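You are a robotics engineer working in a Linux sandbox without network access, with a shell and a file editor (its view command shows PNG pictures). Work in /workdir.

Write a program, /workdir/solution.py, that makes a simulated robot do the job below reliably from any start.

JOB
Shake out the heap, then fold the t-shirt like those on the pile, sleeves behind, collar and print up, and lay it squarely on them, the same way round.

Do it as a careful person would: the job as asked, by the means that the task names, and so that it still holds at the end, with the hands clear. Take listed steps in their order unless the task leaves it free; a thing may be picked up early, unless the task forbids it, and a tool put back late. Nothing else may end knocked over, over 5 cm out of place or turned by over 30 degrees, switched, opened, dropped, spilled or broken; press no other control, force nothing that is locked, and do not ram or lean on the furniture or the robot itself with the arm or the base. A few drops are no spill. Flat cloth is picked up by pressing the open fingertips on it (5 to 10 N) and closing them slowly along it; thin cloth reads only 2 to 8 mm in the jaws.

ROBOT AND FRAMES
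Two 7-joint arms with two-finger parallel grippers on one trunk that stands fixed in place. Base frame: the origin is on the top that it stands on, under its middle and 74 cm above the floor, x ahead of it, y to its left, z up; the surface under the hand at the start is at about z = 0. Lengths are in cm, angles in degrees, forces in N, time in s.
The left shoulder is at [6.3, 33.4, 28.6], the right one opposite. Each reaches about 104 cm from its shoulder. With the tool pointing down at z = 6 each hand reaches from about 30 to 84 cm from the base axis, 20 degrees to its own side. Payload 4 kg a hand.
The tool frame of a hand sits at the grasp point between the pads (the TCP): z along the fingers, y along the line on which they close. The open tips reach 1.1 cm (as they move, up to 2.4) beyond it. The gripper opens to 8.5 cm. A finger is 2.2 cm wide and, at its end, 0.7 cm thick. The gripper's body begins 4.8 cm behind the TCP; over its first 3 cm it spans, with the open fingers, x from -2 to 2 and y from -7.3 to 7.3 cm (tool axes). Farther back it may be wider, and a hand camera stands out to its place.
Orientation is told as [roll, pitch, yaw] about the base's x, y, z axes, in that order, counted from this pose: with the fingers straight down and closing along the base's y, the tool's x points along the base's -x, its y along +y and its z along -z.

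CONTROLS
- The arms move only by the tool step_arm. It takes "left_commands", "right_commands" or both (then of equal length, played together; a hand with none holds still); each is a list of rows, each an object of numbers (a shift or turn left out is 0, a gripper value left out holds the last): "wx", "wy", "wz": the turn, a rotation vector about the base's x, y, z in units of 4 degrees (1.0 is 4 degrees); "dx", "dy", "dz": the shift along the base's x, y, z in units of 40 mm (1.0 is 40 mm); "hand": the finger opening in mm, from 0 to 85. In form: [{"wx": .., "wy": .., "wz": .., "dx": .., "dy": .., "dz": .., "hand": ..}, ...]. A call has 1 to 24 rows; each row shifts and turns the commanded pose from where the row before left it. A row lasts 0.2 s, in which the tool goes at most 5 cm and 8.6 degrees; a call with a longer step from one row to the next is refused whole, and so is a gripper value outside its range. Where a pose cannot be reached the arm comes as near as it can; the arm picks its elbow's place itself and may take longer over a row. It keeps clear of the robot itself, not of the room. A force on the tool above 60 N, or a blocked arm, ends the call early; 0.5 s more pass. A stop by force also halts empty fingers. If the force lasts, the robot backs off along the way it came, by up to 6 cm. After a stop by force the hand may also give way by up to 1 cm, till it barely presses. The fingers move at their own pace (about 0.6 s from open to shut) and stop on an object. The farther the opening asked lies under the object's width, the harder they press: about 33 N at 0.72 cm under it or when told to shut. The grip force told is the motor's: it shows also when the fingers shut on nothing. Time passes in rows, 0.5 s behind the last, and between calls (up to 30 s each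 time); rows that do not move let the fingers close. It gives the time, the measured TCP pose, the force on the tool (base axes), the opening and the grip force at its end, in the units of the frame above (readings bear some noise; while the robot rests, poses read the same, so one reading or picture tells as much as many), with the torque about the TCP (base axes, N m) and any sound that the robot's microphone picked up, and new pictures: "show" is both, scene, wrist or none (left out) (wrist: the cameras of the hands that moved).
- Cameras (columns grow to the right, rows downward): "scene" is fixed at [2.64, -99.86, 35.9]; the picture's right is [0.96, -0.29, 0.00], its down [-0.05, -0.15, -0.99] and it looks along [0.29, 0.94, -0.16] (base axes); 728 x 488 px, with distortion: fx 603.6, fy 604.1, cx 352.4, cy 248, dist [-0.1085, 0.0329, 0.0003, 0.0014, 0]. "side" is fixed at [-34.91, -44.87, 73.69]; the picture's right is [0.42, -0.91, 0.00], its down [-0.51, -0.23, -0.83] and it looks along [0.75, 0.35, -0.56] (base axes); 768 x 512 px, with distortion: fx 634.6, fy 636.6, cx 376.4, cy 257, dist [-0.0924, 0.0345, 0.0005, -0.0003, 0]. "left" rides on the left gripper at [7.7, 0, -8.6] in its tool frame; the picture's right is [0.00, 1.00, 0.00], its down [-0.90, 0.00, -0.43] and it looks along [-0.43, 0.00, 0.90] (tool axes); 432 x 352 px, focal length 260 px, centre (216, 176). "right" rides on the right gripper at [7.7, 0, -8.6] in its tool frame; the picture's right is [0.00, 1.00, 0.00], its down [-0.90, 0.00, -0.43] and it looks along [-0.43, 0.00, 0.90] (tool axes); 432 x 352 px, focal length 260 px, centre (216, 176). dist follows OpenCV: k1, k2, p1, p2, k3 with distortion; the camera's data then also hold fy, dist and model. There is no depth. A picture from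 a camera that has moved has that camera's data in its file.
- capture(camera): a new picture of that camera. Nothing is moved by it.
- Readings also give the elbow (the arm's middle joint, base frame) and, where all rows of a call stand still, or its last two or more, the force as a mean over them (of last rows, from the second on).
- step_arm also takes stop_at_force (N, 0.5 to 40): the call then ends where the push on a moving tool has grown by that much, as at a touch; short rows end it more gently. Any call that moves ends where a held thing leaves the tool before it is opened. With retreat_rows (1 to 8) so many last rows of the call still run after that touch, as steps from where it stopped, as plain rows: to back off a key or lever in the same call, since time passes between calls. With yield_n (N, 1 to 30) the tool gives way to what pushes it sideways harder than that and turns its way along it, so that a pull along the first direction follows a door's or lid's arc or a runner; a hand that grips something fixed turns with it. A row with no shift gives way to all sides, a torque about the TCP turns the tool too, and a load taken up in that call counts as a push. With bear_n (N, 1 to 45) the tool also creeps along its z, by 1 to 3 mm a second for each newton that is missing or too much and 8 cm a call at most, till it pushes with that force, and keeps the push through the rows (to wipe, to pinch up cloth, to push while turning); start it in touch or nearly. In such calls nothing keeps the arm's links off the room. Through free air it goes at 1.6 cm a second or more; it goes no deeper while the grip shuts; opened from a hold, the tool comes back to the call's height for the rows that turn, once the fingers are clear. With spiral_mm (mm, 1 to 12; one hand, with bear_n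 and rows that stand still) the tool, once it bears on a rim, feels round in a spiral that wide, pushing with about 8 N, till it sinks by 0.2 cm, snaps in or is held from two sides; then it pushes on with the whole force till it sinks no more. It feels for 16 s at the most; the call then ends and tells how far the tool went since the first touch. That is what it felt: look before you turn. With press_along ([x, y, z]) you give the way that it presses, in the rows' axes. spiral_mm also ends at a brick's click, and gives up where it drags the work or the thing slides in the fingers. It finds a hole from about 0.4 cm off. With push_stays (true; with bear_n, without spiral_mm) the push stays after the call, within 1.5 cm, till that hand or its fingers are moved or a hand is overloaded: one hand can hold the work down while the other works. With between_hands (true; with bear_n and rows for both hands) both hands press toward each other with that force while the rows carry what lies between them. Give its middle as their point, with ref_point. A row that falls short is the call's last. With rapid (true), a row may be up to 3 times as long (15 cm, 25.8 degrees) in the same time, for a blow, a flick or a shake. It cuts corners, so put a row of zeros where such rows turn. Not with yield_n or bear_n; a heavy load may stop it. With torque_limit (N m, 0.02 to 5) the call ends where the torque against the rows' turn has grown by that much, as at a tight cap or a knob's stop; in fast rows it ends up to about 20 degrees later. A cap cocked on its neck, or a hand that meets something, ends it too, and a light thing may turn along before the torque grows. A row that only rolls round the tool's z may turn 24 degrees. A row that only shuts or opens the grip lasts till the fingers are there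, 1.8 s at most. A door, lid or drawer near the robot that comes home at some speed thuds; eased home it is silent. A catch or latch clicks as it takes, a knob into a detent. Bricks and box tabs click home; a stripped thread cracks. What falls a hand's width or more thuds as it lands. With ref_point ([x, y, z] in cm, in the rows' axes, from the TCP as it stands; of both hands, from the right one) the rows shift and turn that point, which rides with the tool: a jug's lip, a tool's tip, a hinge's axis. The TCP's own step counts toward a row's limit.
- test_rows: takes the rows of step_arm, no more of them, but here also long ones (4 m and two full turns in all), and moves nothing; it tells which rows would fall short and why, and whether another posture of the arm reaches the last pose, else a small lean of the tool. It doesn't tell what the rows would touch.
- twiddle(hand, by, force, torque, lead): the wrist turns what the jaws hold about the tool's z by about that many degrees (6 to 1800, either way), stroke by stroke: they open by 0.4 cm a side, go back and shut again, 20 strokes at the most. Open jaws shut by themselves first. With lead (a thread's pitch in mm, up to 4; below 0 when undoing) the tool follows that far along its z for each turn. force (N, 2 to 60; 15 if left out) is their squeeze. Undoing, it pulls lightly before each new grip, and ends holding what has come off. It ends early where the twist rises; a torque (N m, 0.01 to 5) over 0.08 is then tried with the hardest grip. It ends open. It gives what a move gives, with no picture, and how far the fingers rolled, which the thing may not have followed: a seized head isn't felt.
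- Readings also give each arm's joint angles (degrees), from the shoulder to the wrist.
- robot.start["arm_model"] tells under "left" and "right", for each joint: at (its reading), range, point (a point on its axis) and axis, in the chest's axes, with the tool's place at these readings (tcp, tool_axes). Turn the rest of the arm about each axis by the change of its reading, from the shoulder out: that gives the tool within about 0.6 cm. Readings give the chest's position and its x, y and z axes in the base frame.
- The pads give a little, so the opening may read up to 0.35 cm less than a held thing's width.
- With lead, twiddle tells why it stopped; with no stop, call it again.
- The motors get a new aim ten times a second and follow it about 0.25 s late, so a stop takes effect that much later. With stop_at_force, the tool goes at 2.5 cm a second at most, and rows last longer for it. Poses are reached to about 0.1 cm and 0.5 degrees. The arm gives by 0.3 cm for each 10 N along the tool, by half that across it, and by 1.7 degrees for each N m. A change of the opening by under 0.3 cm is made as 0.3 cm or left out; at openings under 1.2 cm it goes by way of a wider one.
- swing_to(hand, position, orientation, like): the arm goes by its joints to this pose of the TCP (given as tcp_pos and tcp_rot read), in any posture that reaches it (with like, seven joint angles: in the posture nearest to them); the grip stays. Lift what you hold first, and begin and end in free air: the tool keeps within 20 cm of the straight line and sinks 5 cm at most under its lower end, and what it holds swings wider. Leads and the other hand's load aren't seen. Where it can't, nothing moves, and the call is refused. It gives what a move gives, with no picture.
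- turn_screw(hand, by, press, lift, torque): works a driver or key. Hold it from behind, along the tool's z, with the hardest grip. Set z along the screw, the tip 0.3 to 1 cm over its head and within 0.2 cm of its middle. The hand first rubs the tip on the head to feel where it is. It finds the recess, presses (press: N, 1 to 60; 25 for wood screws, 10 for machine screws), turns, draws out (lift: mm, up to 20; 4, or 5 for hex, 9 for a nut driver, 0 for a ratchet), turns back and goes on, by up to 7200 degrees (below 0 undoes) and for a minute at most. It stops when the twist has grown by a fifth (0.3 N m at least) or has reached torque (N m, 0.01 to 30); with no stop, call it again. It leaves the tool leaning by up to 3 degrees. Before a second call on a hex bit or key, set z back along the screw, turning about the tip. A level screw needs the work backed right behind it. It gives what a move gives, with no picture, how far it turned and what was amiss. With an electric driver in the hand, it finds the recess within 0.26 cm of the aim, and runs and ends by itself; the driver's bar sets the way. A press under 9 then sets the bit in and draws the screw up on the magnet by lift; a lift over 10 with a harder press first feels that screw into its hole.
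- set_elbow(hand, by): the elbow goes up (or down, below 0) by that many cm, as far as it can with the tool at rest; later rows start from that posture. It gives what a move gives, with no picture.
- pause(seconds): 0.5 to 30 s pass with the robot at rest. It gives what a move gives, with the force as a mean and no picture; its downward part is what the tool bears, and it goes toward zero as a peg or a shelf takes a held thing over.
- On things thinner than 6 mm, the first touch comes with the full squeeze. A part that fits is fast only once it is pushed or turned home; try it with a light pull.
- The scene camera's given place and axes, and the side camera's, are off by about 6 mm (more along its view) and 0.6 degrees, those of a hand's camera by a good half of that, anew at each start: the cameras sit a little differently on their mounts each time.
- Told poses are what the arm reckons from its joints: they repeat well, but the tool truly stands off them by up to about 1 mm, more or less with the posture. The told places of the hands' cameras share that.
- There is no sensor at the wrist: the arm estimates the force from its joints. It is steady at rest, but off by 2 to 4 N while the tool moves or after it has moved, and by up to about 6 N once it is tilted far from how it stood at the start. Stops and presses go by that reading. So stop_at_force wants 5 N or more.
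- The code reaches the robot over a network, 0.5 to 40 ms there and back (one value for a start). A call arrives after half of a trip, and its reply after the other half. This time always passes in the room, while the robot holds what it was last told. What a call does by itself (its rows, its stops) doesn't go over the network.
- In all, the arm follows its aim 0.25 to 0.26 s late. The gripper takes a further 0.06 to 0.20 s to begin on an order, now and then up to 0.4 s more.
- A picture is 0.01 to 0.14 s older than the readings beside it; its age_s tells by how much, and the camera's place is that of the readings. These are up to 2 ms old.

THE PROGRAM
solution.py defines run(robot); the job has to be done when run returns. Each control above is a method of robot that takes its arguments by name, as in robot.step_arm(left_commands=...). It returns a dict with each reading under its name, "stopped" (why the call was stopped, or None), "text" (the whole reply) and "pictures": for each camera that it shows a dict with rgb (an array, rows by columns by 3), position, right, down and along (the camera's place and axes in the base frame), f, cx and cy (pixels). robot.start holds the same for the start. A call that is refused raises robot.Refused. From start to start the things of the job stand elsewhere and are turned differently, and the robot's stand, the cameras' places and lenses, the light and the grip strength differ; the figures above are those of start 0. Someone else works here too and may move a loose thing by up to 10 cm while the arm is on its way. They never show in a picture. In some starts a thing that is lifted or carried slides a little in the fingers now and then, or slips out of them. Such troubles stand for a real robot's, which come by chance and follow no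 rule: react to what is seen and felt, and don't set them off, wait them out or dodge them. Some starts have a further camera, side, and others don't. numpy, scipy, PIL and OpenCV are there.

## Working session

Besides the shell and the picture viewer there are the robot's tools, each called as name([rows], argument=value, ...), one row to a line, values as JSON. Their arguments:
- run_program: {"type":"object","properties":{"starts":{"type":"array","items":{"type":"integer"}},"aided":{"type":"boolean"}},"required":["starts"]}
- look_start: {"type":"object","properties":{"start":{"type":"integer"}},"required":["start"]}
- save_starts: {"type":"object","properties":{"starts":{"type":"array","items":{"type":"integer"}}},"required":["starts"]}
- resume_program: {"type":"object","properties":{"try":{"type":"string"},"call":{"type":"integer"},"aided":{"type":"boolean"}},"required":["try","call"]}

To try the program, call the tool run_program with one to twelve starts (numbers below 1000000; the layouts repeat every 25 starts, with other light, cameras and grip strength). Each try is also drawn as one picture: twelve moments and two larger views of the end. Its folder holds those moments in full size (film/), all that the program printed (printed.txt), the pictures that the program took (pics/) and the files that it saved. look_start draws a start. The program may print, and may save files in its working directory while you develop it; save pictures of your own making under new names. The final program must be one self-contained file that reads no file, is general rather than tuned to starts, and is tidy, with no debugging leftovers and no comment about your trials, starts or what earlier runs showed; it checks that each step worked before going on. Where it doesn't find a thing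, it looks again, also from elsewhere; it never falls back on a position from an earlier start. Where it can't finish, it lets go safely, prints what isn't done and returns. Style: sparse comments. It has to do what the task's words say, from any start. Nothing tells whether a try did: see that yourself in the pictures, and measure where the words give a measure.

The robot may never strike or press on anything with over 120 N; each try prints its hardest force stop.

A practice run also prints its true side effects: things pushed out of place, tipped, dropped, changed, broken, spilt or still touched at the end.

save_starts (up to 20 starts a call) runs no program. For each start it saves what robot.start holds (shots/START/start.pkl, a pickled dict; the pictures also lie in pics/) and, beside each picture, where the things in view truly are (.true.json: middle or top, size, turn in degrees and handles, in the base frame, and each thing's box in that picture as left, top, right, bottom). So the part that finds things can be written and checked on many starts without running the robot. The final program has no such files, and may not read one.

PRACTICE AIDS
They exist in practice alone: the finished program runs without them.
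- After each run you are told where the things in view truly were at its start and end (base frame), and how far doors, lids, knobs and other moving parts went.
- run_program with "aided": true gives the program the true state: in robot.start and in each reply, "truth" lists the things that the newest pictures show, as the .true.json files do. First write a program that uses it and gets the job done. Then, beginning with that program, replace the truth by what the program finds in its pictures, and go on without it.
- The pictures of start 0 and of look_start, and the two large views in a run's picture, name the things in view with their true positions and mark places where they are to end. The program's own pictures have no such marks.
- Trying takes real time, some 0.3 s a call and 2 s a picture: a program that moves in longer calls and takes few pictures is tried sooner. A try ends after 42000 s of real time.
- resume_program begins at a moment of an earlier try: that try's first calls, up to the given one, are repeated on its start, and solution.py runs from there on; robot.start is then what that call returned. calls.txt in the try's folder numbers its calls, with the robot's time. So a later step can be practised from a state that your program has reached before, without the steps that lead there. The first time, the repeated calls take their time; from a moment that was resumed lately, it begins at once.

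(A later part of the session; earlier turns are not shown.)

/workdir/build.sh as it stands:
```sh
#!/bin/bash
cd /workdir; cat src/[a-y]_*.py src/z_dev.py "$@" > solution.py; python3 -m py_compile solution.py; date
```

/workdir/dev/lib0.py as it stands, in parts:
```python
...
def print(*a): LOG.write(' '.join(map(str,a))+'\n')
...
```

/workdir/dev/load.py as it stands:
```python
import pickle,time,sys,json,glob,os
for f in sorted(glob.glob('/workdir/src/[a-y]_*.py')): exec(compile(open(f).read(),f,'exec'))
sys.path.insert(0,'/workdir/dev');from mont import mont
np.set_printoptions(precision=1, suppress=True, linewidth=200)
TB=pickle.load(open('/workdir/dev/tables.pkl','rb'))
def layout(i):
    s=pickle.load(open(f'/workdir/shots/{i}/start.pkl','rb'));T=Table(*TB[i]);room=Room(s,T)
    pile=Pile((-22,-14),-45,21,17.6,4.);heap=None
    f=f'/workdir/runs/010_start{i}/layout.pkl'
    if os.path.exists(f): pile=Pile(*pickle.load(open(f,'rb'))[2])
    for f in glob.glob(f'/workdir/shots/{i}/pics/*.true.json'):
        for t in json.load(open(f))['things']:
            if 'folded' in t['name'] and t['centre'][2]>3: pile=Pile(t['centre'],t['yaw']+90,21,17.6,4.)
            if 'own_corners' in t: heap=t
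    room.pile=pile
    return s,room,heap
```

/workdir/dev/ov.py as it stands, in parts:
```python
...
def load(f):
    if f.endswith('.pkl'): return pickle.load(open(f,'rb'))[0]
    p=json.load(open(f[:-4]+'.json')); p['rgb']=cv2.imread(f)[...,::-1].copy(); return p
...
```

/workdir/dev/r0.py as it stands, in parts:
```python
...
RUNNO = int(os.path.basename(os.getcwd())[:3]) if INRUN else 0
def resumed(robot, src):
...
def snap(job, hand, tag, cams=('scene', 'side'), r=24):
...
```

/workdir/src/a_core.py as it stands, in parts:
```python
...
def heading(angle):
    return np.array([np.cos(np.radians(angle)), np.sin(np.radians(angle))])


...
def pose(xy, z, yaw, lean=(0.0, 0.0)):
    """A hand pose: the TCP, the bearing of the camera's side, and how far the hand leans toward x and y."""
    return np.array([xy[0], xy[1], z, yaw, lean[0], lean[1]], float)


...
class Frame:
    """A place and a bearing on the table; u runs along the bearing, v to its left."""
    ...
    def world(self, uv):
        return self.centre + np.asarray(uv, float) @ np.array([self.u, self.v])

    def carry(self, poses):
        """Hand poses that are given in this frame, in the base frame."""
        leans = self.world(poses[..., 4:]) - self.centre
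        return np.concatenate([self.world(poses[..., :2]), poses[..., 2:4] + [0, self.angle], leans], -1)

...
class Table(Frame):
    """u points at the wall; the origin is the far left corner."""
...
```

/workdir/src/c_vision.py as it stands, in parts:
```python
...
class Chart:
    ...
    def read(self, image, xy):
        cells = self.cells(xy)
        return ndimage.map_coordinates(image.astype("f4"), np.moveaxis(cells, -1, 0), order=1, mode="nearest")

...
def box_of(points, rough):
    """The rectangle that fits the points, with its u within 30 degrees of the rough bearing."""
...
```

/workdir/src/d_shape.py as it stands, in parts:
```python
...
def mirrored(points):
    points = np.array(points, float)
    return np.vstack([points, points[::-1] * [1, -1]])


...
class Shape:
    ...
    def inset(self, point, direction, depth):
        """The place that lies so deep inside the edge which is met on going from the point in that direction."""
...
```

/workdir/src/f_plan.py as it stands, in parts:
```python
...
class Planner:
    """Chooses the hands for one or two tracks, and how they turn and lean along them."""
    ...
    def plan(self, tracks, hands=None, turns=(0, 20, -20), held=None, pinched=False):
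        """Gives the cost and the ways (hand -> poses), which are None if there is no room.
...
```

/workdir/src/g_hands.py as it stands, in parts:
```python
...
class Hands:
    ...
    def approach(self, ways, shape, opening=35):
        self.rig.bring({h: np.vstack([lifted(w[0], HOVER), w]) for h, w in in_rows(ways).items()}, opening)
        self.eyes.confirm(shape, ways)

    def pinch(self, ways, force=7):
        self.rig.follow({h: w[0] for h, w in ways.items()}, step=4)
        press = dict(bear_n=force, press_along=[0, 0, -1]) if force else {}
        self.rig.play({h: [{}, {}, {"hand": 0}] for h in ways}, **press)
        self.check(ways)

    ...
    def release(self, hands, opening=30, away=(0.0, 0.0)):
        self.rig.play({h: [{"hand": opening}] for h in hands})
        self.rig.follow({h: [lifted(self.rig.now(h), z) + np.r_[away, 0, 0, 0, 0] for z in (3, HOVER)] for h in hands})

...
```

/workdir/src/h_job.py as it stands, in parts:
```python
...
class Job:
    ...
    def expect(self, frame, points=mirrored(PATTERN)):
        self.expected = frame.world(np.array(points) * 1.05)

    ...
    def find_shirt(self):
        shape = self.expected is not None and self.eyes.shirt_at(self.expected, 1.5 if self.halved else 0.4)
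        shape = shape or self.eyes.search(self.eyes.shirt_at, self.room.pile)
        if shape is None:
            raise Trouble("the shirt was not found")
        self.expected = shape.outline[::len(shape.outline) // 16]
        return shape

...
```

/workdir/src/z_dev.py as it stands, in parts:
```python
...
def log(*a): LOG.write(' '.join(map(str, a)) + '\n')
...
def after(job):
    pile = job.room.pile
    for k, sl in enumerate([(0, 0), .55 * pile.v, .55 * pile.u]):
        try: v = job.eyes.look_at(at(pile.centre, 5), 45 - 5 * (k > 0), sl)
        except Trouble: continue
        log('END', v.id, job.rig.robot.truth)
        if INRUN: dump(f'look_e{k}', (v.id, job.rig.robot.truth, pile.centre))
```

View /workdir/dev/a.png

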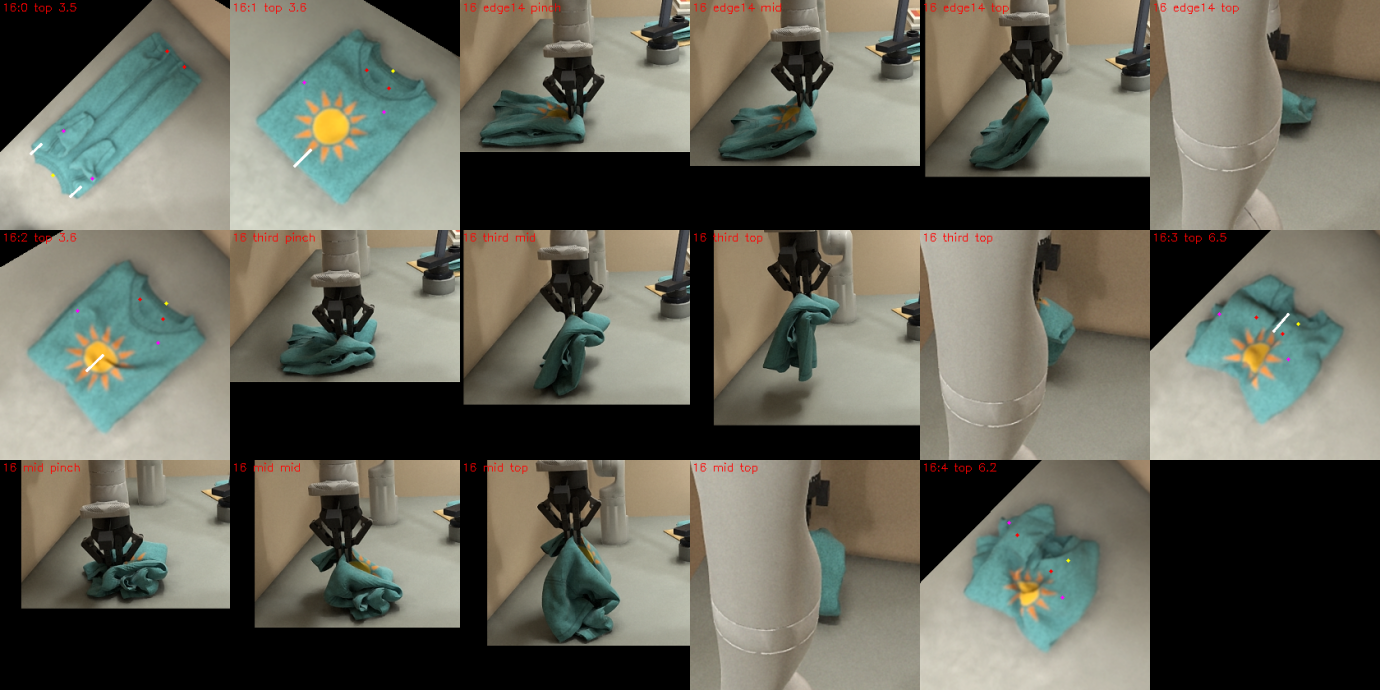

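```bash
cd /workdir; grep -B1 "^LOOK 1" runs/016_start202/log.txt | cut -c1-80; sed -n '136,138p;150,156p' runs/016_start202/calls.txt; wc -l runs/016_start202/calls.txt
cat > dev/r2.py <<'E'
from scipy import interpolate
def drag_track(fold, pile, vias, z, zs, grip=1.5, end=2.0):
    a = fold.world((grip, 0)); b = pile.world((-pile.length / 2 + end, 0))
    P = np.array([a, fold.world((-5, 0)), *vias, pile.world((13, 0)), pile.world((3, 0)), b])
    s = np.r_[0, np.cumsum(np.linalg.norm(np.diff(P, axis=0), axis=1))]
    f = interpolate.CubicSpline(s, P, bc_type=((1, -fold.u), (1, -pile.u)))
    t = np.linspace(0, s[-1], int(s[-1] / 5) + 1); d = f(np.maximum(t - 4, 0), 1)
    yaw = np.degrees(np.unwrap(np.arctan2(d[:, 1], d[:, 0])))
    zz = np.minimum(np.interp(t, [0, 5, 30, s[-1] - 40, s[-1] - 25], [4, min(z, 9), z, z, max(z, 16)]), np.interp(s[-1] - t, *zs) + pile.top)
    return np.c_[f(t), zz, yaw + 90, 0 * t, 0 * t]
def run(robot):
    job = resumed(robot, '015_start202'); pile = job.room.pile; pile.top = 4.6
    job.halved = True; job.expect(Frame((47.5, 3), 316), mirrored([(-12, 10), (12, 10)]))
    shape = job.find_shirt()
    box, size = box_of(shape.chart.xy[shape.mask], 316); log('BOX', box.centre, box.angle, size)
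    fold = Frame(shape.inset(box.world((-9, 0)), -box.u, 0), box.angle)
    job.history.append('drag')
    z, zs = {17: (12, ([0, 10, 22], [4.5, 9, 12])), 18: (31, ([0, 11, 22, 25], [4.5, 15, 25, 27]))}.get(RUNNO, (12, ([0, 10, 22], [4.5, 9, 12])))
    t = drag_track(fold, pile, [(27, 7), (16, -8), (4, -15.5)], z, zs)
    cost, ways = job.planner.plan([t], hands=('right',), turns=(0,)); log('PLAN', cost, t)
    job.hands.approach(ways, shape, 60); job.hands.pinch(ways); n = len(t)
    cuts = [1, 6, n - 9, n - 6, n - 4, n - 2, n]
    for i, j in zip(cuts, cuts[1:]):
        job.hands.carry(ways, slice(i, j), 3); snap(job, 'right', f'{j}', ('scene', 'side') if j > 6 else ('scene',))
    job.hands.release(ways, 50, -pile.u)
    after(job)
E
cat > /tmp/t.py <<'E'
exec(open('/workdir/dev/load.py').read())
exec(open('/workdir/dev/r2.py').read())
s,room,_=layout(2);room.table=Table(*pickle.load(open('/workdir/runs/015_start202/v000.pkl','rb'))[4]);pile=room.pile;pile.top=4.6
for z,zs in ((12, ([0, 10, 22], [4.5, 9, 12])),(31, ([0, 11, 22, 25], [4.5, 15, 25, 27]))):
    t=drag_track(Frame((40,10.4),316),pile,[(27, 7), (16, -8), (4, -15.5)],z,zs)
    c,w=Planner(room).plan([t],hands=('right',),turns=(0,));print(c,w if w else t)
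E
python3 /tmp/t.py
```

```text
#17 capture left look_at>view>picture
LOOK 1 area 382 sun 40 at [47.5  3. ] views 1 hems [] open 0.27 top 3.6
136 234.4 s capture
137 235.5 s pause
138 236.7 s step_arm
150 256.4 s step_arm
151 258.3 s step_arm
152 259.3 s pause
153 259.3 s capture
154 262.4 s step_arm
155 265.5 s step_arm
156 266.7 s set_elbow
200 runs/016_start202/calls.txt
11.325788469549652 {'right': array([[ 41.1,   9.4,   4. , 406. ,   0. ,   0. ],
       [ 37.4,  13.3,   9. , 401.5,   0. ,   0. ],
       [ 33.3,  13.5,   9.6, 426.1,   0. ,   0. ],
       [ 29. ,   9.6,  10.3, 486.6,   0. ,   0. ],
       [ 25.3,   4.6,  10.9, 502. ,   0. ,   0. ],
       [ 22.2,   0.1,  11.5, 505.8,   0. ,   0. ],
       [ 19.4,  -4. ,  12. , 506.2,   0. ,   0. ],
       [ 16.3,  -7.7,  12. , 501.9,   0. ,   0. ],
       [ 12.5, -11. ,  12. , 493.6,   0. ,   0. ],
       [  8.1, -13.8,  12. , 484.5,  12.4,   8.5],
       [  3.1, -15.8,  13. , 475.1,  13.6,   6.4],
       [ -2. , -16.8,  14.4, 464.4, -14.5,  -3.7],
       [ -7.3, -16.9,  15.8, 453.7,   0. ,   0. ],
       [-12.4, -16. ,  16. , 443. ,   0. ,   0. ],
       [-17.2, -14.3,  15. , 432.5,   0. ,   0. ],
       [-22.1, -12.4,  13.7, 428.1,   0. ,   0. ],
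       [-26.9, -10.6,  11.4, 429.8,   0. ,   0. ],
       [-31.8,  -8.9,   9.1, 430.8,   0. ,   0. ]])}
1.8614518461025624 {'right': array([[ 41.1,   9.4,   4. , 406. ,   0. ,   0. ],
       [ 37.4,  13.3,   9.2, 401.5,   0. ,   0. ],
       [ 33.3,  13.5,  13.7, 426.1,   0. ,   0. ],
       [ 29. ,   9.6,  18.3, 486.6,   0. ,   0. ],
       [ 25.3,   4.6,  22.8, 502. ,   0. ,   0. ],
       [ 22.2,   0.1,  27.4, 505.8,   0. ,   0. ],
       [ 19.4,  -4. ,  31. , 506.2,   0. ,   0. ],
       [ 16.3,  -7.7,  31. , 501.9,   0. ,   0. ],
       [ 12.5, -11. ,  31. , 493.6,   0. ,   0. ],
       [  8.1, -13.8,  31. , 484.5,   0. ,   0. ],
       [  3.1, -15.8,  31. , 475.1,   0. ,   0. ],
       [ -2. , -16.8,  31. , 464.4, -14.5,  -3.7],
       [ -7.3, -16.9,  31. , 453.7,   0. ,   0. ],
       [-12.4, -16. ,  28.4, 443. ,   0. ,   0. ],
       [-17.2, -14.3,  23.7, 432.5,   0. ,   0. ],
       [-22.1, -12.4,  19. , 428.1,   0. ,   0. ],
       [-26.9, -10.6,  14. , 429.8,   0. ,   0. ],
       [-31.8,  -8.9,   9.1, 430.8,   0. ,   0. ]])}
```

```bash
cd /workdir; sed -i 's/\[(27, 7), (16, -8), (4, -15.5)\]/[(29, 13.5), (21, 5), (14.5, -9), (4, -15.5)]/' dev/r2.py; ./build.sh dev/r0.py dev/r2.py
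```

```text
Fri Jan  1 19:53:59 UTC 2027
```

resume_program(try="016_start202", call=153, aided=true)

```text
start 202: the program ran to its end; ended at 307 s after 38 calls; force stops 0; side effects: none; picture: runs/017_start202/film.png
truly, at the start (base frame, cm): rumpled teal t-shirt middle [13.8, 12.1, 3.2], its own corners (two of the hem, then the upper outer ends) [[9.0, 18.5, 0.1], [13.7, 12.9, 0.1], [8.3, 2.6, 0.1], [17.2, 21.0, 0.1]], the middle of its top edge [16.6, 3.9, 0.5], 21% lying open
truly, at the end (base frame, cm): rumpled teal t-shirt middle [-24.0, -11.9, 6.0], its own corners (two of the hem, then the upper outer ends) [[-14.5, -13.2, 5.5], [-16.0, -17.1, 5.9], [-19.8, -17.9, 5.6], [-20.5, -4.8, 6.4]], the middle of its top edge [-16.0, -16.8, 6.5], 26% lying open; folded teal t-shirt middle [-23.3, -12.2, 3.6], turned -111.0 degrees; folded teal t-shirt middle [-23.4, -11.9, 1.5], turned -113.0 degrees; shirt board middle [-23.4, -11.8, 0.3], turned -112.0 degrees
```

resume_program(try="016_start202", call=153, aided=true)

```text
start 202: the program ran to its end; ended at 309 s after 38 calls; force stops 0; side effects: none; picture: runs/018_start202/film.png
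truly, at the start (base frame, cm): rumpled teal t-shirt middle [13.8, 12.1, 3.2], its own corners (two of the hem, then the upper outer ends) [[9.0, 18.5, 0.1], [13.7, 12.9, 0.1], [8.3, 2.6, 0.1], [17.2, 21.0, 0.1]], the middle of its top edge [16.6, 3.9, 0.5], 21% lying open
truly, at the end (base frame, cm): rumpled teal t-shirt middle [-21.9, -12.3, 6.5], its own corners (two of the hem, then the upper outer ends) [[-13.3, -15.2, 4.9], [-18.7, -19.1, 5.3], [-16.6, -24.9, 2.3], [-13.3, -7.2, 5.0]], the middle of its top edge [-15.6, -15.0, 6.4], 28% lying open; folded teal t-shirt middle [-23.2, -12.2, 3.6], turned -111.0 degrees; folded teal t-shirt middle [-23.4, -11.9, 1.5], turned -113.0 degrees; shirt board middle [-23.4, -11.8, 0.3], turned -112.0 degrees
```

```bash
cd /workdir; python3 dev/snaps.py 6 17 18; tail -1 runs/01[78]*/log.txt | cut -c1-400
```

```text
tail: option used in invalid context -- 1
```

View /workdir/dev/a.png

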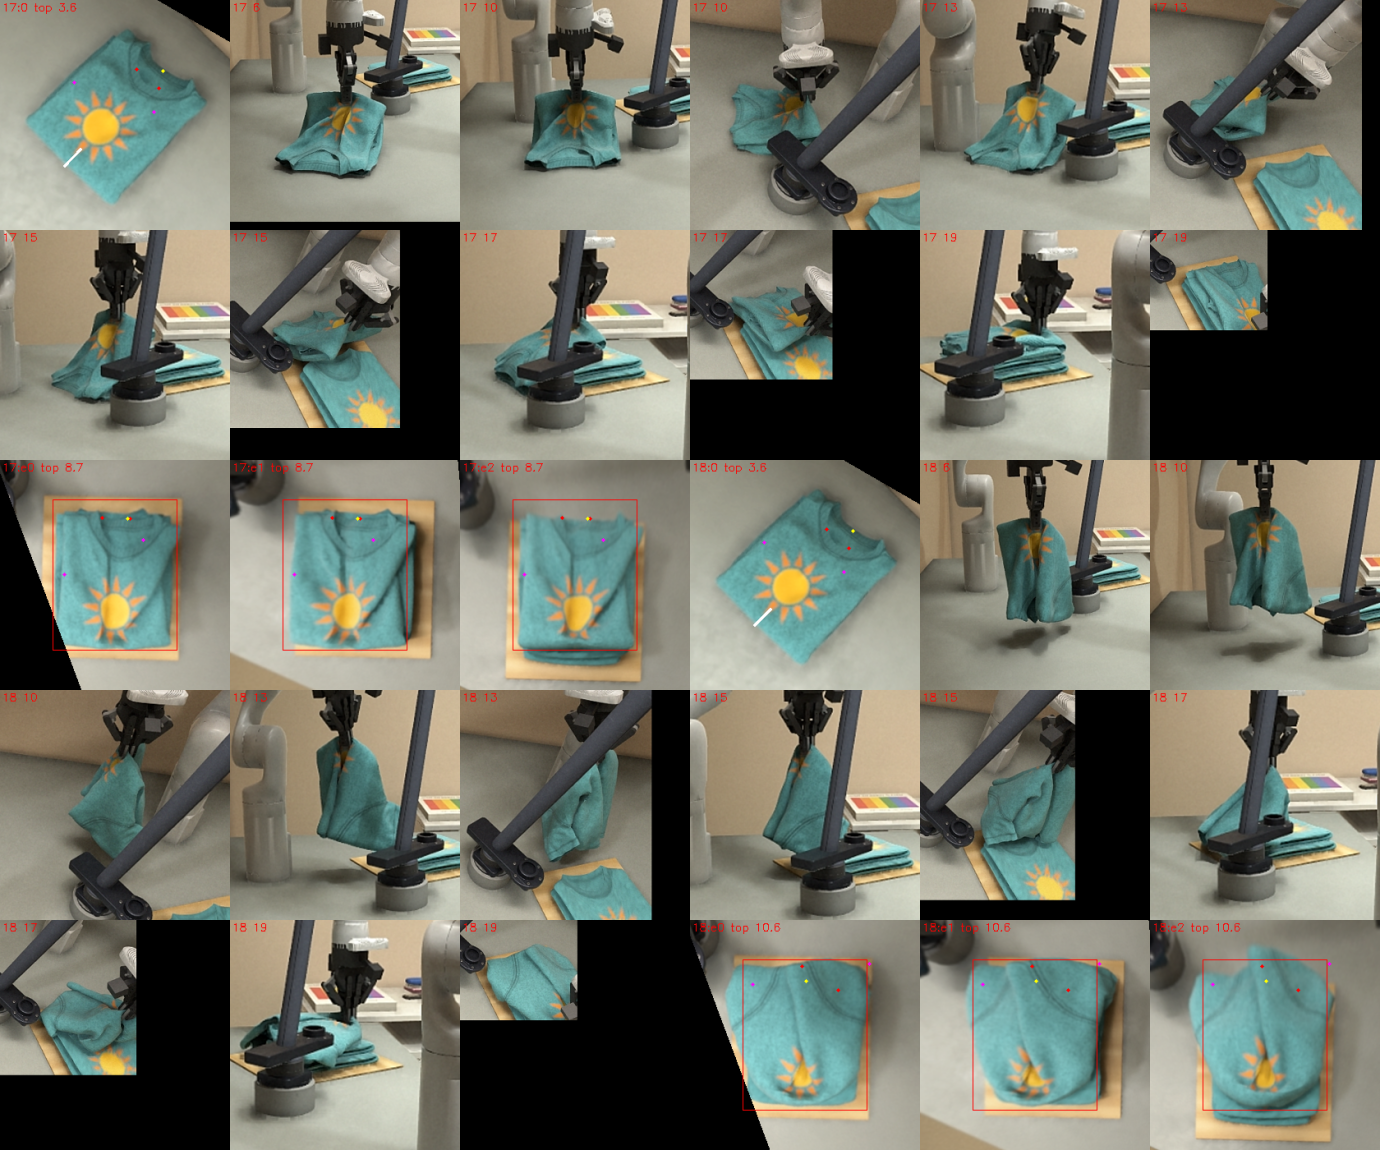

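```bash
cd /workdir; cat > dev/r3.py <<'E'
def tow(job, ang, side, grip, opening, segs, z, tag, L=17, lean=0, pz=4, force=7):
    """side: bearing of the pull relative to the collar direction"""
    shape = job.find_shirt()
    box, size = box_of(shape.chart.xy[shape.mask], ang); log('BOX', box.centre, round(box.angle), size, 'expected', ang)
    d = heading(box.angle + side); g = shape.inset(box.centre + 9 * d, d, grip); th = box.angle + side; ax = g - L * d
    rows = [pose(g, pz, th + 90)]
    for length, turn in segs:
        n = int(max(length / 3, abs(turn) / 10)) + 1
        for k in range(n):
            ax = ax + length / n * heading(th + turn / n / 2); th += turn / n
            rows.append(pose(ax + L * heading(th), z, th + 90, lean * heading(th)))
    rows = np.array(rows); rows[1, 2] = min(z, 7); rows[-1, 2] = 4; rows[-2, 2] = min(z, 7)
    job.history.append(tag)
    ways = job.planner.plan([rows], turns=(0,))[1]; hand, = ways
    job.hands.approach(ways, shape, opening); job.hands.pinch(ways, force); snap(job, hand, tag + ' pinch', ('scene',), 16)
    n = len(rows); job.hands.carry(ways, slice(1, n - 3), 3); snap(job, hand, tag, ('scene',), 20); job.hands.carry(ways, slice(n - 3, None), 3)
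    job.hands.release(ways, opening)
    job.expect(Frame(rows[-1, :2] - 9 * heading(th), th), mirrored([(-12, 11), (12, 11)]))
    return th - side
def run(robot):
    job = resumed(robot, '015_start202')
    job.halved = True; job.expect(Frame((47.5, 3), 316), mirrored([(-12, 10), (12, 10)]))
    if RUNNO % 2:
        a = tow(job, 316, 180, 1.0, 35, [(2, 0), (14, 90)], 5, 'R9')
        a = tow(job, a, 180, 1.0, 35, [(2, 90)], 5, 'pivot')
        a = tow(job, a, 180, 1.0, 35, [(16, 0)], 10, 'z10')
    else:
        a = tow(job, 316, -90, 1.0, 35, [(16, 0)], 10, 'side z10')
        a = tow(job, a, -90, 1.0, 35, [(14, 70)], 5, 'side R11')
    job.find_shirt()
E
./build.sh dev/r0.py dev/r3.py
```

```text
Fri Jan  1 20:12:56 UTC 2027
```

resume_program(try="016_start202", call=153, aided=true)

```text
start 202: the program crashed; ended at 287 s after 19 calls; force stops 0; side effects: none; picture: runs/019_start202/film.png
truly, at the start (base frame, cm): rumpled teal t-shirt middle [13.8, 12.1, 3.2], its own corners (two of the hem, then the upper outer ends) [[9.0, 18.5, 0.1], [13.7, 12.9, 0.1], [8.3, 2.6, 0.1], [17.2, 21.0, 0.1]], the middle of its top edge [16.6, 3.9, 0.5], 21% lying open
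truly, at the end (base frame, cm): rumpled teal t-shirt middle [32.4, -6.5, 1.3], its own corners (two of the hem, then the upper outer ends) [[36.0, 1.3, 0.9], [39.6, -1.5, 1.1], [39.2, -5.2, 0.8], [26.5, -1.3, 1.7]], the middle of its top edge [39.9, 0.3, 0.3], 25% lying open
Traceback (most recent call last):
  File "solution.py", line 1558, in run
    a = tow(job, a, 180, 1.0, 35, [(2, 90)], 5, 'pivot')
  File "solution.py", line 1547, in tow
    ways = job.planner.plan([rows], turns=(0,))[1]; hand, = ways
                                                    ^^^^^
TypeError: cannot unpack non-iterable NoneType object
```

resume_program(try="016_start202", call=153, aided=true)

```text
start 202: the program crashed; ended at 281 s after 18 calls; force stops 0; side effects: none; picture: runs/020_start202/film.png
truly, at the start (base frame, cm): rumpled teal t-shirt middle [13.8, 12.1, 3.2], its own corners (two of the hem, then the upper outer ends) [[9.0, 18.5, 0.1], [13.7, 12.9, 0.1], [8.3, 2.6, 0.1], [17.2, 21.0, 0.1]], the middle of its top edge [16.6, 3.9, 0.5], 21% lying open
truly, at the end (base frame, cm): rumpled teal t-shirt middle [38.9, -5.9, 1.3], its own corners (two of the hem, then the upper outer ends) [[50.0, -2.9, 1.0], [46.2, -10.1, 1.6], [39.5, -13.2, 0.1], [43.2, 4.0, 2.2]], the middle of its top edge [42.9, -15.3, 0.3], 33% lying open
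Traceback (most recent call last):
  File "solution.py", line 1562, in run
    a = tow(job, a, -90, 1.0, 35, [(14, 70)], 5, 'side R11')
  File "solution.py", line 1547, in tow
    ways = job.planner.plan([rows], turns=(0,))[1]; hand, = ways
                                                    ^^^^^
TypeError: cannot unpack non-iterable NoneType object
```

```bash
cd /workdir; W=270 python3 dev/snaps.py 5 19 20; grep -hE "BOX|pinch " runs/019*/log.txt runs/020*/log.txt | cut -c1-130
```

```text
BOX [47.8  2.8] 316 [21.8 18.1] expected 316
#8 [11s t=270.9] step_arm/3 run>tow>pinch  l [40.6, 9.8, 4.0] F[-1.7, 1.2, -0.7] w3.52/0.0 q[36, 37, 3, 112, -3, 30, 103]
#9 [31s t=272.8] step_arm/3 run>tow>pinch  l [40.5, 9.9, 3.2] F[-2.1, 1.5, 5.4] w0.4/34.9 q[36, 38, 3, 112, -3, 29, 103]
BOX [32.7 -6.7] 405 [21.3 18.5] expected 406.0
BOX [47.8  2.8] 316 [21.8 18.1] expected 316
#7 [10s t=268.1] step_arm/3 run>tow>pinch  l [42.2, -3.0, 4.0] F[-0.9, 1.6, -1.5] w3.52/0.1 q[40, 46, -7, 92, 7, 43, -6]
#8 [37s t=270.2] step_arm/3 run>tow>pinch  l [42.2, -3.0, 3.2] F[-2.4, 2.4, 5.2] w0.32/34.8 q[41, 46, -6, 92, 7, 42, -7]
BOX [39.4 -7.6] 338 [21.5 28.5] expected 316.0
```

View /workdir/dev/a.png

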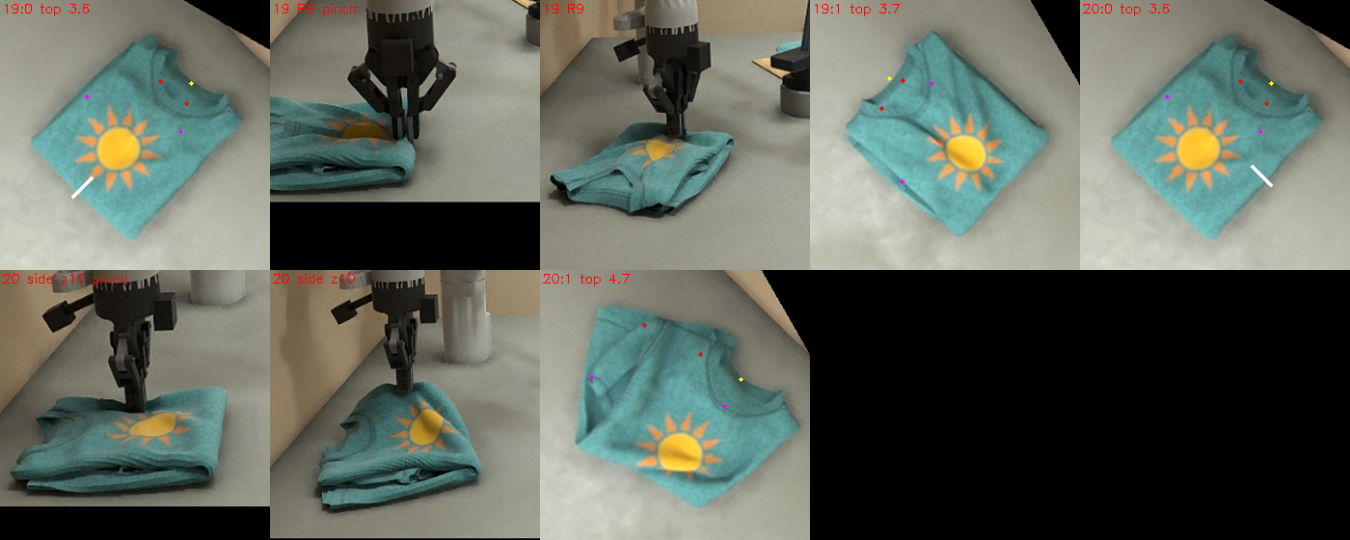

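```bash
cd /workdir; python3 - <<'E'
s=open('dev/r3.py').read()
s=s[:s.index('    if RUNNO % 2:')]+'''    grip, op, z, lean = {21: (-0.2, 35, 4, 0), 22: (1.0, 35, 5, 45), 23: (1.0, 35, 8, 0), 24: (-0.2, 35, 8, 0)}[RUNNO]
    a = tow(job, 316, 180, grip, op, [(2, 0), (26, 90)], z, f'{grip} z{z} l{lean}', lean=lean)
    job.find_shirt()
'''
s=s.replace("lean * heading(th)))","lean * heading(th) * min(1, len(rows) / 2)))").replace("rows[-1, 2] = 4;","rows[-1, 2] = 4; rows[-1, 4:] *= .7;")
open('dev/r3.py','w').write(s)
E
./build.sh dev/r0.py dev/r3.py
```

```text
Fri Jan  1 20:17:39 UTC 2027
```

resume_program(try="016_start202", call=153, aided=true)

```text
start 202: the program ran to its end; ended at 289 s after 20 calls; force stops 0; side effects: none; picture: runs/021_start202/film.png
truly, at the start (base frame, cm): rumpled teal t-shirt middle [13.8, 12.1, 3.2], its own corners (two of the hem, then the upper outer ends) [[9.0, 18.5, 0.1], [13.7, 12.9, 0.1], [8.3, 2.6, 0.1], [17.2, 21.0, 0.1]], the middle of its top edge [16.6, 3.9, 0.5], 21% lying open
truly, at the end (base frame, cm): rumpled teal t-shirt middle [21.0, -4.9, 1.3], its own corners (two of the hem, then the upper outer ends) [[24.3, 3.1, 1.0], [28.1, 0.5, 1.2], [27.8, -3.1, 0.9], [14.9, 0.0, 1.7]], the middle of its top edge [28.2, 2.4, 0.4], 26% lying open
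```

resume_program(try="016_start202", call=153, aided=true)

```text
start 202: the program ran to its end; ended at 290 s after 20 calls; force stops 0; side effects: none; picture: runs/022_start202/film.png
truly, at the start (base frame, cm): rumpled teal t-shirt middle [13.8, 12.1, 3.2], its own corners (two of the hem, then the upper outer ends) [[9.0, 18.5, 0.1], [13.7, 12.9, 0.1], [8.3, 2.6, 0.1], [17.2, 21.0, 0.1]], the middle of its top edge [16.6, 3.9, 0.5], 21% lying open
truly, at the end (base frame, cm): rumpled teal t-shirt middle [22.0, -6.9, 1.3], its own corners (two of the hem, then the upper outer ends) [[26.0, 0.9, 0.9], [29.5, -2.0, 1.2], [29.0, -5.7, 0.9], [16.4, -1.5, 1.7]], the middle of its top edge [29.8, -0.3, 0.4], 25% lying open
```

resume_program(try="016_start202", call=153, aided=true)

```text
start 202: the program ran to its end; ended at 290 s after 20 calls; force stops 0; side effects: none; picture: runs/023_start202/film.png
truly, at the start (base frame, cm): rumpled teal t-shirt middle [13.8, 12.1, 3.2], its own corners (two of the hem, then the upper outer ends) [[9.0, 18.5, 0.1], [13.7, 12.9, 0.1], [8.3, 2.6, 0.1], [17.2, 21.0, 0.1]], the middle of its top edge [16.6, 3.9, 0.5], 21% lying open
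truly, at the end (base frame, cm): rumpled teal t-shirt middle [21.8, -6.8, 1.3], its own corners (two of the hem, then the upper outer ends) [[25.8, 0.9, 0.9], [29.3, -2.1, 1.2], [28.7, -5.7, 0.9], [16.2, -1.3, 1.7]], the middle of its top edge [29.6, -0.2, 0.2], 26% lying open
```

resume_program(try="016_start202", call=153, aided=true)

```text
start 202: the program ran to its end; ended at 289 s after 20 calls; force stops 0; side effects: none; picture: runs/024_start202/film.png
truly, at the start (base frame, cm): rumpled teal t-shirt middle [13.8, 12.1, 3.2], its own corners (two of the hem, then the upper outer ends) [[9.0, 18.5, 0.1], [13.7, 12.9, 0.1], [8.3, 2.6, 0.1], [17.2, 21.0, 0.1]], the middle of its top edge [16.6, 3.9, 0.5], 21% lying open
truly, at the end (base frame, cm): rumpled teal t-shirt middle [21.1, -4.9, 1.3], its own corners (two of the hem, then the upper outer ends) [[24.5, 3.1, 1.0], [28.3, 0.4, 1.2], [27.9, -3.3, 0.8], [15.1, 0.1, 1.7]], the middle of its top edge [28.3, 2.3, 0.3], 26% lying open
```

```bash
cd /workdir; rm runs/02[1-4]*/look_0.pkl; W=240 python3 dev/snaps.py 6 21 22 23 24; grep -hE "pinch " runs/02[1-4]*/log.txt | cut -c1-130
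```

```text
#7 [10s t=267.7] step_arm/3 run>tow>pinch  l [39.7, 10.7, 4.0] F[-1.2, 0.4, -0.4] w3.52/0.1 q[23, 38, -15, 114, 19, 31, 83]
#8 [60s t=270.2] step_arm/3 run>tow>pinch  l [39.7, 10.7, 2.9] F[-1.0, 0.5, 6.8] w0.32/34.8 q[23, 39, -15, 114, 19, 29, 82]
#7 [10s t=268.4] step_arm/3 run>tow>pinch  l [40.6, 9.9, 3.9] F[-1.5, -0.4, 0.0] w3.52/0.1 q[35, 38, 2, 112, -2, 31, 102]
#8 [30s t=270.5] step_arm/3 run>tow>pinch  l [40.6, 9.8, 3.2] F[-0.2, 0.5, 4.9] w0.36/34.8 q[35, 38, 2, 112, -2, 29, 103]
#7 [10s t=268.4] step_arm/3 run>tow>pinch  l [40.6, 9.8, 4.0] F[-0.5, 0.0, 0.0] w3.52/0.1 q[34, 38, 0, 112, 0, 31, 100]
#8 [31s t=270.5] step_arm/3 run>tow>pinch  l [40.6, 9.8, 3.2] F[-1.4, 0.7, 5.4] w0.4/34.8 q[34, 38, 0, 112, 0, 29, 100]
#7 [9s t=267.6] step_arm/3 run>tow>pinch  l [39.7, 10.6, 3.9] F[-0.8, 0.3, -0.6] w3.52/0.1 q[22, 38, -15, 113, 18, 31, 83]
#8 [46s t=269.9] step_arm/3 run>tow>pinch  l [39.8, 10.6, 2.9] F[-1.6, 1.3, 5.9] w0.36/34.9 q[23, 39, -15, 114, 19, 29, 83]
```

View /workdir/dev/a.png

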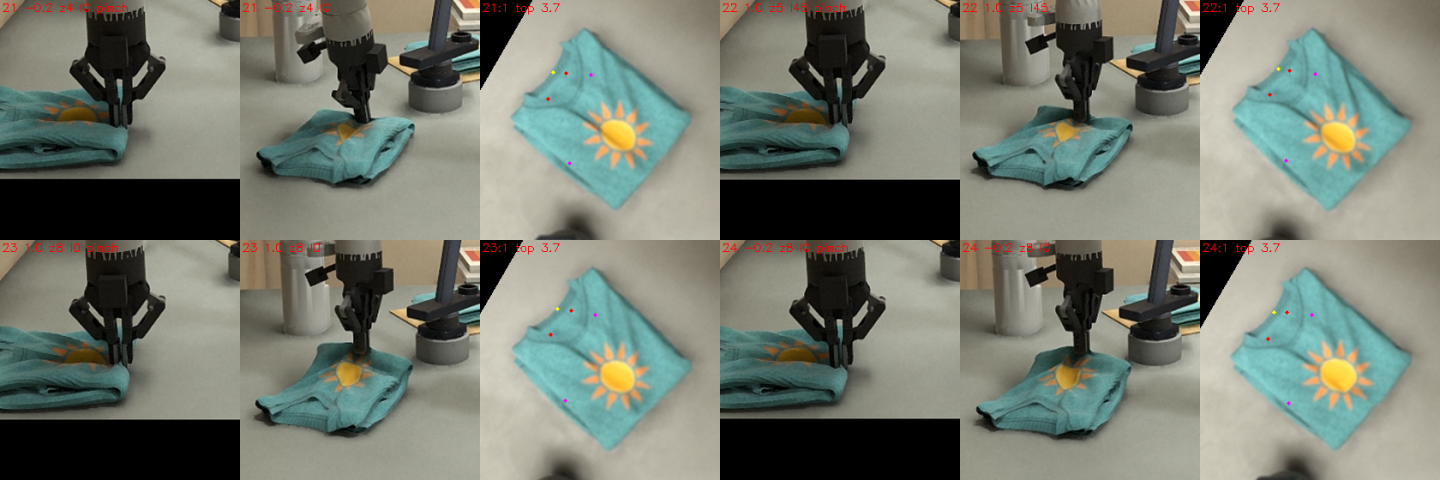

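```bash
cd /workdir; python3 - <<'E'
s=open('dev/r3.py').read()
s=s[:s.index('    grip, op, z, lean =')]+'''    grip, op, z, segs = {25: (-0.2, 35, 6, [(21, 0)]), 26: (-0.2, 35, 6, [(8, 0), (10, -45)]), 27: (-0.7, 35, 6, [(2, 0), (26, 90)])}[RUNNO]
    a = tow(job, 316, 180, grip, op, segs, z, f'{grip} z{z}')
    job.find_shirt()
'''
s=s.replace("snap(job, hand, tag + ' pinch', ('scene',), 16)","")
open('dev/r3.py','w').write(s)
E
./build.sh dev/r0.py dev/r3.py
```

```text
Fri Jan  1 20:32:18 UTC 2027
```

resume_program(try="016_start202", call=153, aided=true)

```text
start 202: the program ran to its end; ended at 284 s after 17 calls; force stops 0; side effects: none; picture: runs/025_start202/film.png
truly, at the start (base frame, cm): rumpled teal t-shirt middle [13.8, 12.1, 3.2], its own corners (two of the hem, then the upper outer ends) [[9.0, 18.5, 0.1], [13.7, 12.9, 0.1], [8.3, 2.6, 0.1], [17.2, 21.0, 0.1]], the middle of its top edge [16.6, 3.9, 0.5], 21% lying open
truly, at the end (base frame, cm): rumpled teal t-shirt middle [31.5, 18.5, 1.3], its own corners (two of the hem, then the upper outer ends) [[39.1, 14.4, 1.0], [36.1, 11.0, 1.2], [32.6, 11.6, 0.8], [37.0, 24.1, 1.7]], the middle of its top edge [38.2, 10.8, 0.3], 26% lying open
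```

resume_program(try="016_start202", call=153, aided=true)

```text
start 202: the program ran to its end; ended at 277 s after 15 calls; force stops 0; side effects: none; picture: runs/026_start202/film.png
truly, at the start (base frame, cm): rumpled teal t-shirt middle [13.8, 12.1, 3.2], its own corners (two of the hem, then the upper outer ends) [[9.0, 18.5, 0.1], [13.7, 12.9, 0.1], [8.3, 2.6, 0.1], [17.2, 21.0, 0.1]], the middle of its top edge [16.6, 3.9, 0.5], 21% lying open
truly, at the end (base frame, cm): rumpled teal t-shirt middle [41.3, 20.8, 1.3], its own corners (two of the hem, then the upper outer ends) [[43.0, 12.3, 1.0], [38.5, 12.4, 1.2], [36.6, 15.5, 0.8], [49.0, 20.2, 1.7]], the middle of its top edge [39.7, 10.6, 0.3], 26% lying open
```

resume_program(try="016_start202", call=153, aided=true)

```text
start 202: the program ran to its end; ended at 289 s after 19 calls; force stops 0; side effects: none; picture: runs/027_start202/film.png
truly, at the start (base frame, cm): rumpled teal t-shirt middle [13.8, 12.1, 3.2], its own corners (two of the hem, then the upper outer ends) [[9.0, 18.5, 0.1], [13.7, 12.9, 0.1], [8.3, 2.6, 0.1], [17.2, 21.0, 0.1]], the middle of its top edge [16.6, 3.9, 0.5], 21% lying open
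truly, at the end (base frame, cm): rumpled teal t-shirt middle [20.7, -4.2, 1.3], its own corners (two of the hem, then the upper outer ends) [[23.9, 3.9, 1.0], [27.7, 1.3, 1.3], [27.5, -2.3, 0.9], [14.6, 0.6, 1.7]], the middle of its top edge [27.7, 3.2, 0.4], 26% lying open
```

```bash
cd /workdir; rm runs/02[5-7]*/look_0.pkl; W=240 python3 dev/snaps.py 6 25 26 27; grep -hE "pinch " runs/02[5-7]*/log.txt | cut -c1-130
```

```text
#8 [13s t=271.3] step_arm/3 run>tow>pinch  r [39.6, 10.7, 4.0] F[0.2, 0.3, -1.7] w3.55/0.0 q[50, 49, -3, 83, 4, 48, -9]
#9 [39s t=273.4] step_arm/3 run>tow>pinch  r [39.7, 10.7, 2.9] F[0.7, -0.9, 5.7] w0.36/35.0 q[50, 50, -3, 83, 4, 46, -9]
#6 [9s t=266.2] step_arm/3 run>tow>pinch  l [39.7, 10.6, 3.9] F[-2.7, 0.0, -0.2] w3.52/0.0 q[38, 37, 6, 114, -8, 30, -72]
#7 [60s t=268.9] step_arm/3 run>tow>pinch  l [39.8, 10.6, 2.8] F[-0.2, 0.3, 7.0] w0.36/34.8 q[38, 38, 6, 115, -9, 28, -71]
#7 [14s t=267.7] step_arm/3 run>tow>pinch  l [39.2, 11.0, 4.0] F[-1.0, 0.5, -0.1] w3.52/0.1 q[23, 38, -15, 115, 18, 30, 83]
#8 [65s t=270.0] step_arm/3 run>tow>pinch  l [39.4, 11.0, 3.0] F[-0.5, 2.3, 6.4] w0.2/34.9 q[23, 39, -14, 115, 19, 29, 83]
```

View /workdir/dev/a.png

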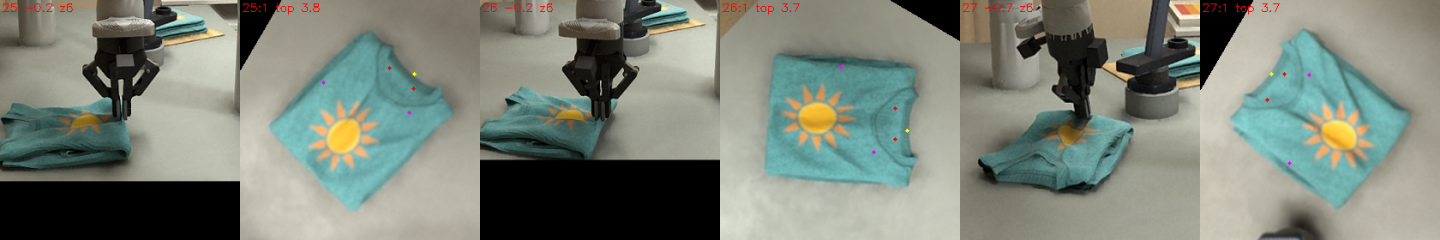

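```bash
cd /workdir; for s in 200 202 203 204 205 207 208 210 213 215; do echo "== $s"; grep -E "^(FRAME|SPREAD \[\])" runs/015_start$s/log.txt | grep -B1 SPREAD | grep -v '^--' | cut -c1-110 | sed 's/array//' | paste - - ; done; python3 dev/tile.py 15 22 5 6 205:0,1,2,3,4,5 213:0,1,2,3,4 208:3,4 207:0,1 201:0,1 210:4
```

```text
== 200
FRAME (([40., -3.]), 210.0, 79)	SPREAD [] [43.4 -2.5] 212 misfit 0.21 missing 0.5 beyond 0.7 hem -0.5..0.0 sides [[0.0, 0.2, 0.3], [0.2, 0.3, 
== 202
FRAME (([37., 12.]), 135.0, 74)	SPREAD [] [38.2 11.6] 135 misfit 0.26 missing 0.9 beyond 1.0 hem -0.5..0.2 sides [[-0.2, 0.1, 0.3], [0.1, 0.2,
== 203
FRAME (([34.,  6.]), 120.0, 72)	SPREAD [] [35.   4.4] 118 misfit 0.23 missing 0.7 beyond 1.1 hem -0.7..-0.3 sides [[-0.1, 0.0, 0.1], [-0.1, 0.
FRAME (([37.,  3.]), 240.0, 99)	SPREAD [] [39.1  3.4] 241 misfit 0.40 missing 1.3 beyond 1.9 hem -0.1..0.6 sides [[-0.5, -0.2, -0.1], [-0.5, -
== 204
FRAME (([31., -3.]), 255.0, 124)	SPREAD [] [32.8 -0.5] 255 misfit 0.22 missing 0.4 beyond 0.7 hem -1.8..-0.8 sides [[-0.2, -0.1, 0.0], [-0.2, -
FRAME (([31., -3.]), 255.0, 124)	SPREAD [] [32.2  0.3] 257 misfit 0.24 missing 0.5 beyond 1.2 hem -2.2..-1.7 sides [[-0.5, -0.1, -0.0], [-0.3, 
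== 205
FRAME (([40., -3.]), 210.0, 78)	SPREAD [] [41.8 -3. ] 211 misfit 0.20 missing 0.5 beyond 0.8 hem -0.9..-0.6 sides [[-0.1, 0.0, 0.1], [0.0, 0.1
== 207
FRAME (([37.,  0.]), 150.0, 118)	SPREAD [] [38.8 -0.5] 148 misfit 0.22 missing 0.6 beyond 1.4 hem 0.0..0.2 sides [[0.0, 0.1, 0.2], [0.1, 0.2, 0
== 208
FRAME (([40.,  6.]), 210.0, 72)	SPREAD [] [41.9  7.6] 209 misfit 0.28 missing 0.5 beyond 1.2 hem -2.6..-0.8 sides [[-0.2, -0.2, -0.1], [-0.3, 
== 210
FRAME (([37., -9.]), 150.0, 83)	SPREAD [] [38.6 -9.1] 150 misfit 0.33 missing 1.0 beyond 0.5 hem -0.3..0.0 sides [[-0.1, 0.1, 0.5], [0.1, 0.2,
== 213
FRAME (([28.,  3.]), 285.0, 152)	SPREAD [] [28.  6.] 283 misfit 0.31 missing 0.2 beyond 1.3 hem -0.9..-0.8 sides [[-0.1, 0.2, 0.2], [-0.1, 0.1,
FRAME (([34.,  3.]), 300.0, 111)	SPREAD [] [28.   6.3] 283 misfit 0.29 missing 0.2 beyond 1.2 hem -1.1..-1.0 sides [[-0.2, 0.1, 0.2], [-0.2, 0.
FRAME (([34.,  3.]), 300.0, 111)	SPREAD [] [27.8  6.4] -76 misfit 0.32 missing 0.3 beyond 1.2 hem -1.2..-1.0 sides [[-0.2, 0.0, 0.1], [-0.3, 0.
FRAME (([31.,  3.]), 285.0, 150)	SPREAD [] [32.6  7. ] -73 misfit 0.30 missing 0.4 beyond 1.1 hem -2.3..-2.0 sides [[-0.4, 0.1, 0.2], [-0.4, 0.
== 215
FRAME (([31., -6.]), 255.0, 104)	SPREAD [] [33.7 -3.3] 257 misfit 0.25 missing 0.7 beyond 0.8 hem -2.6..-2.1 sides [[0.0, 0.1, 0.3], [0.1, 0.2,
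```

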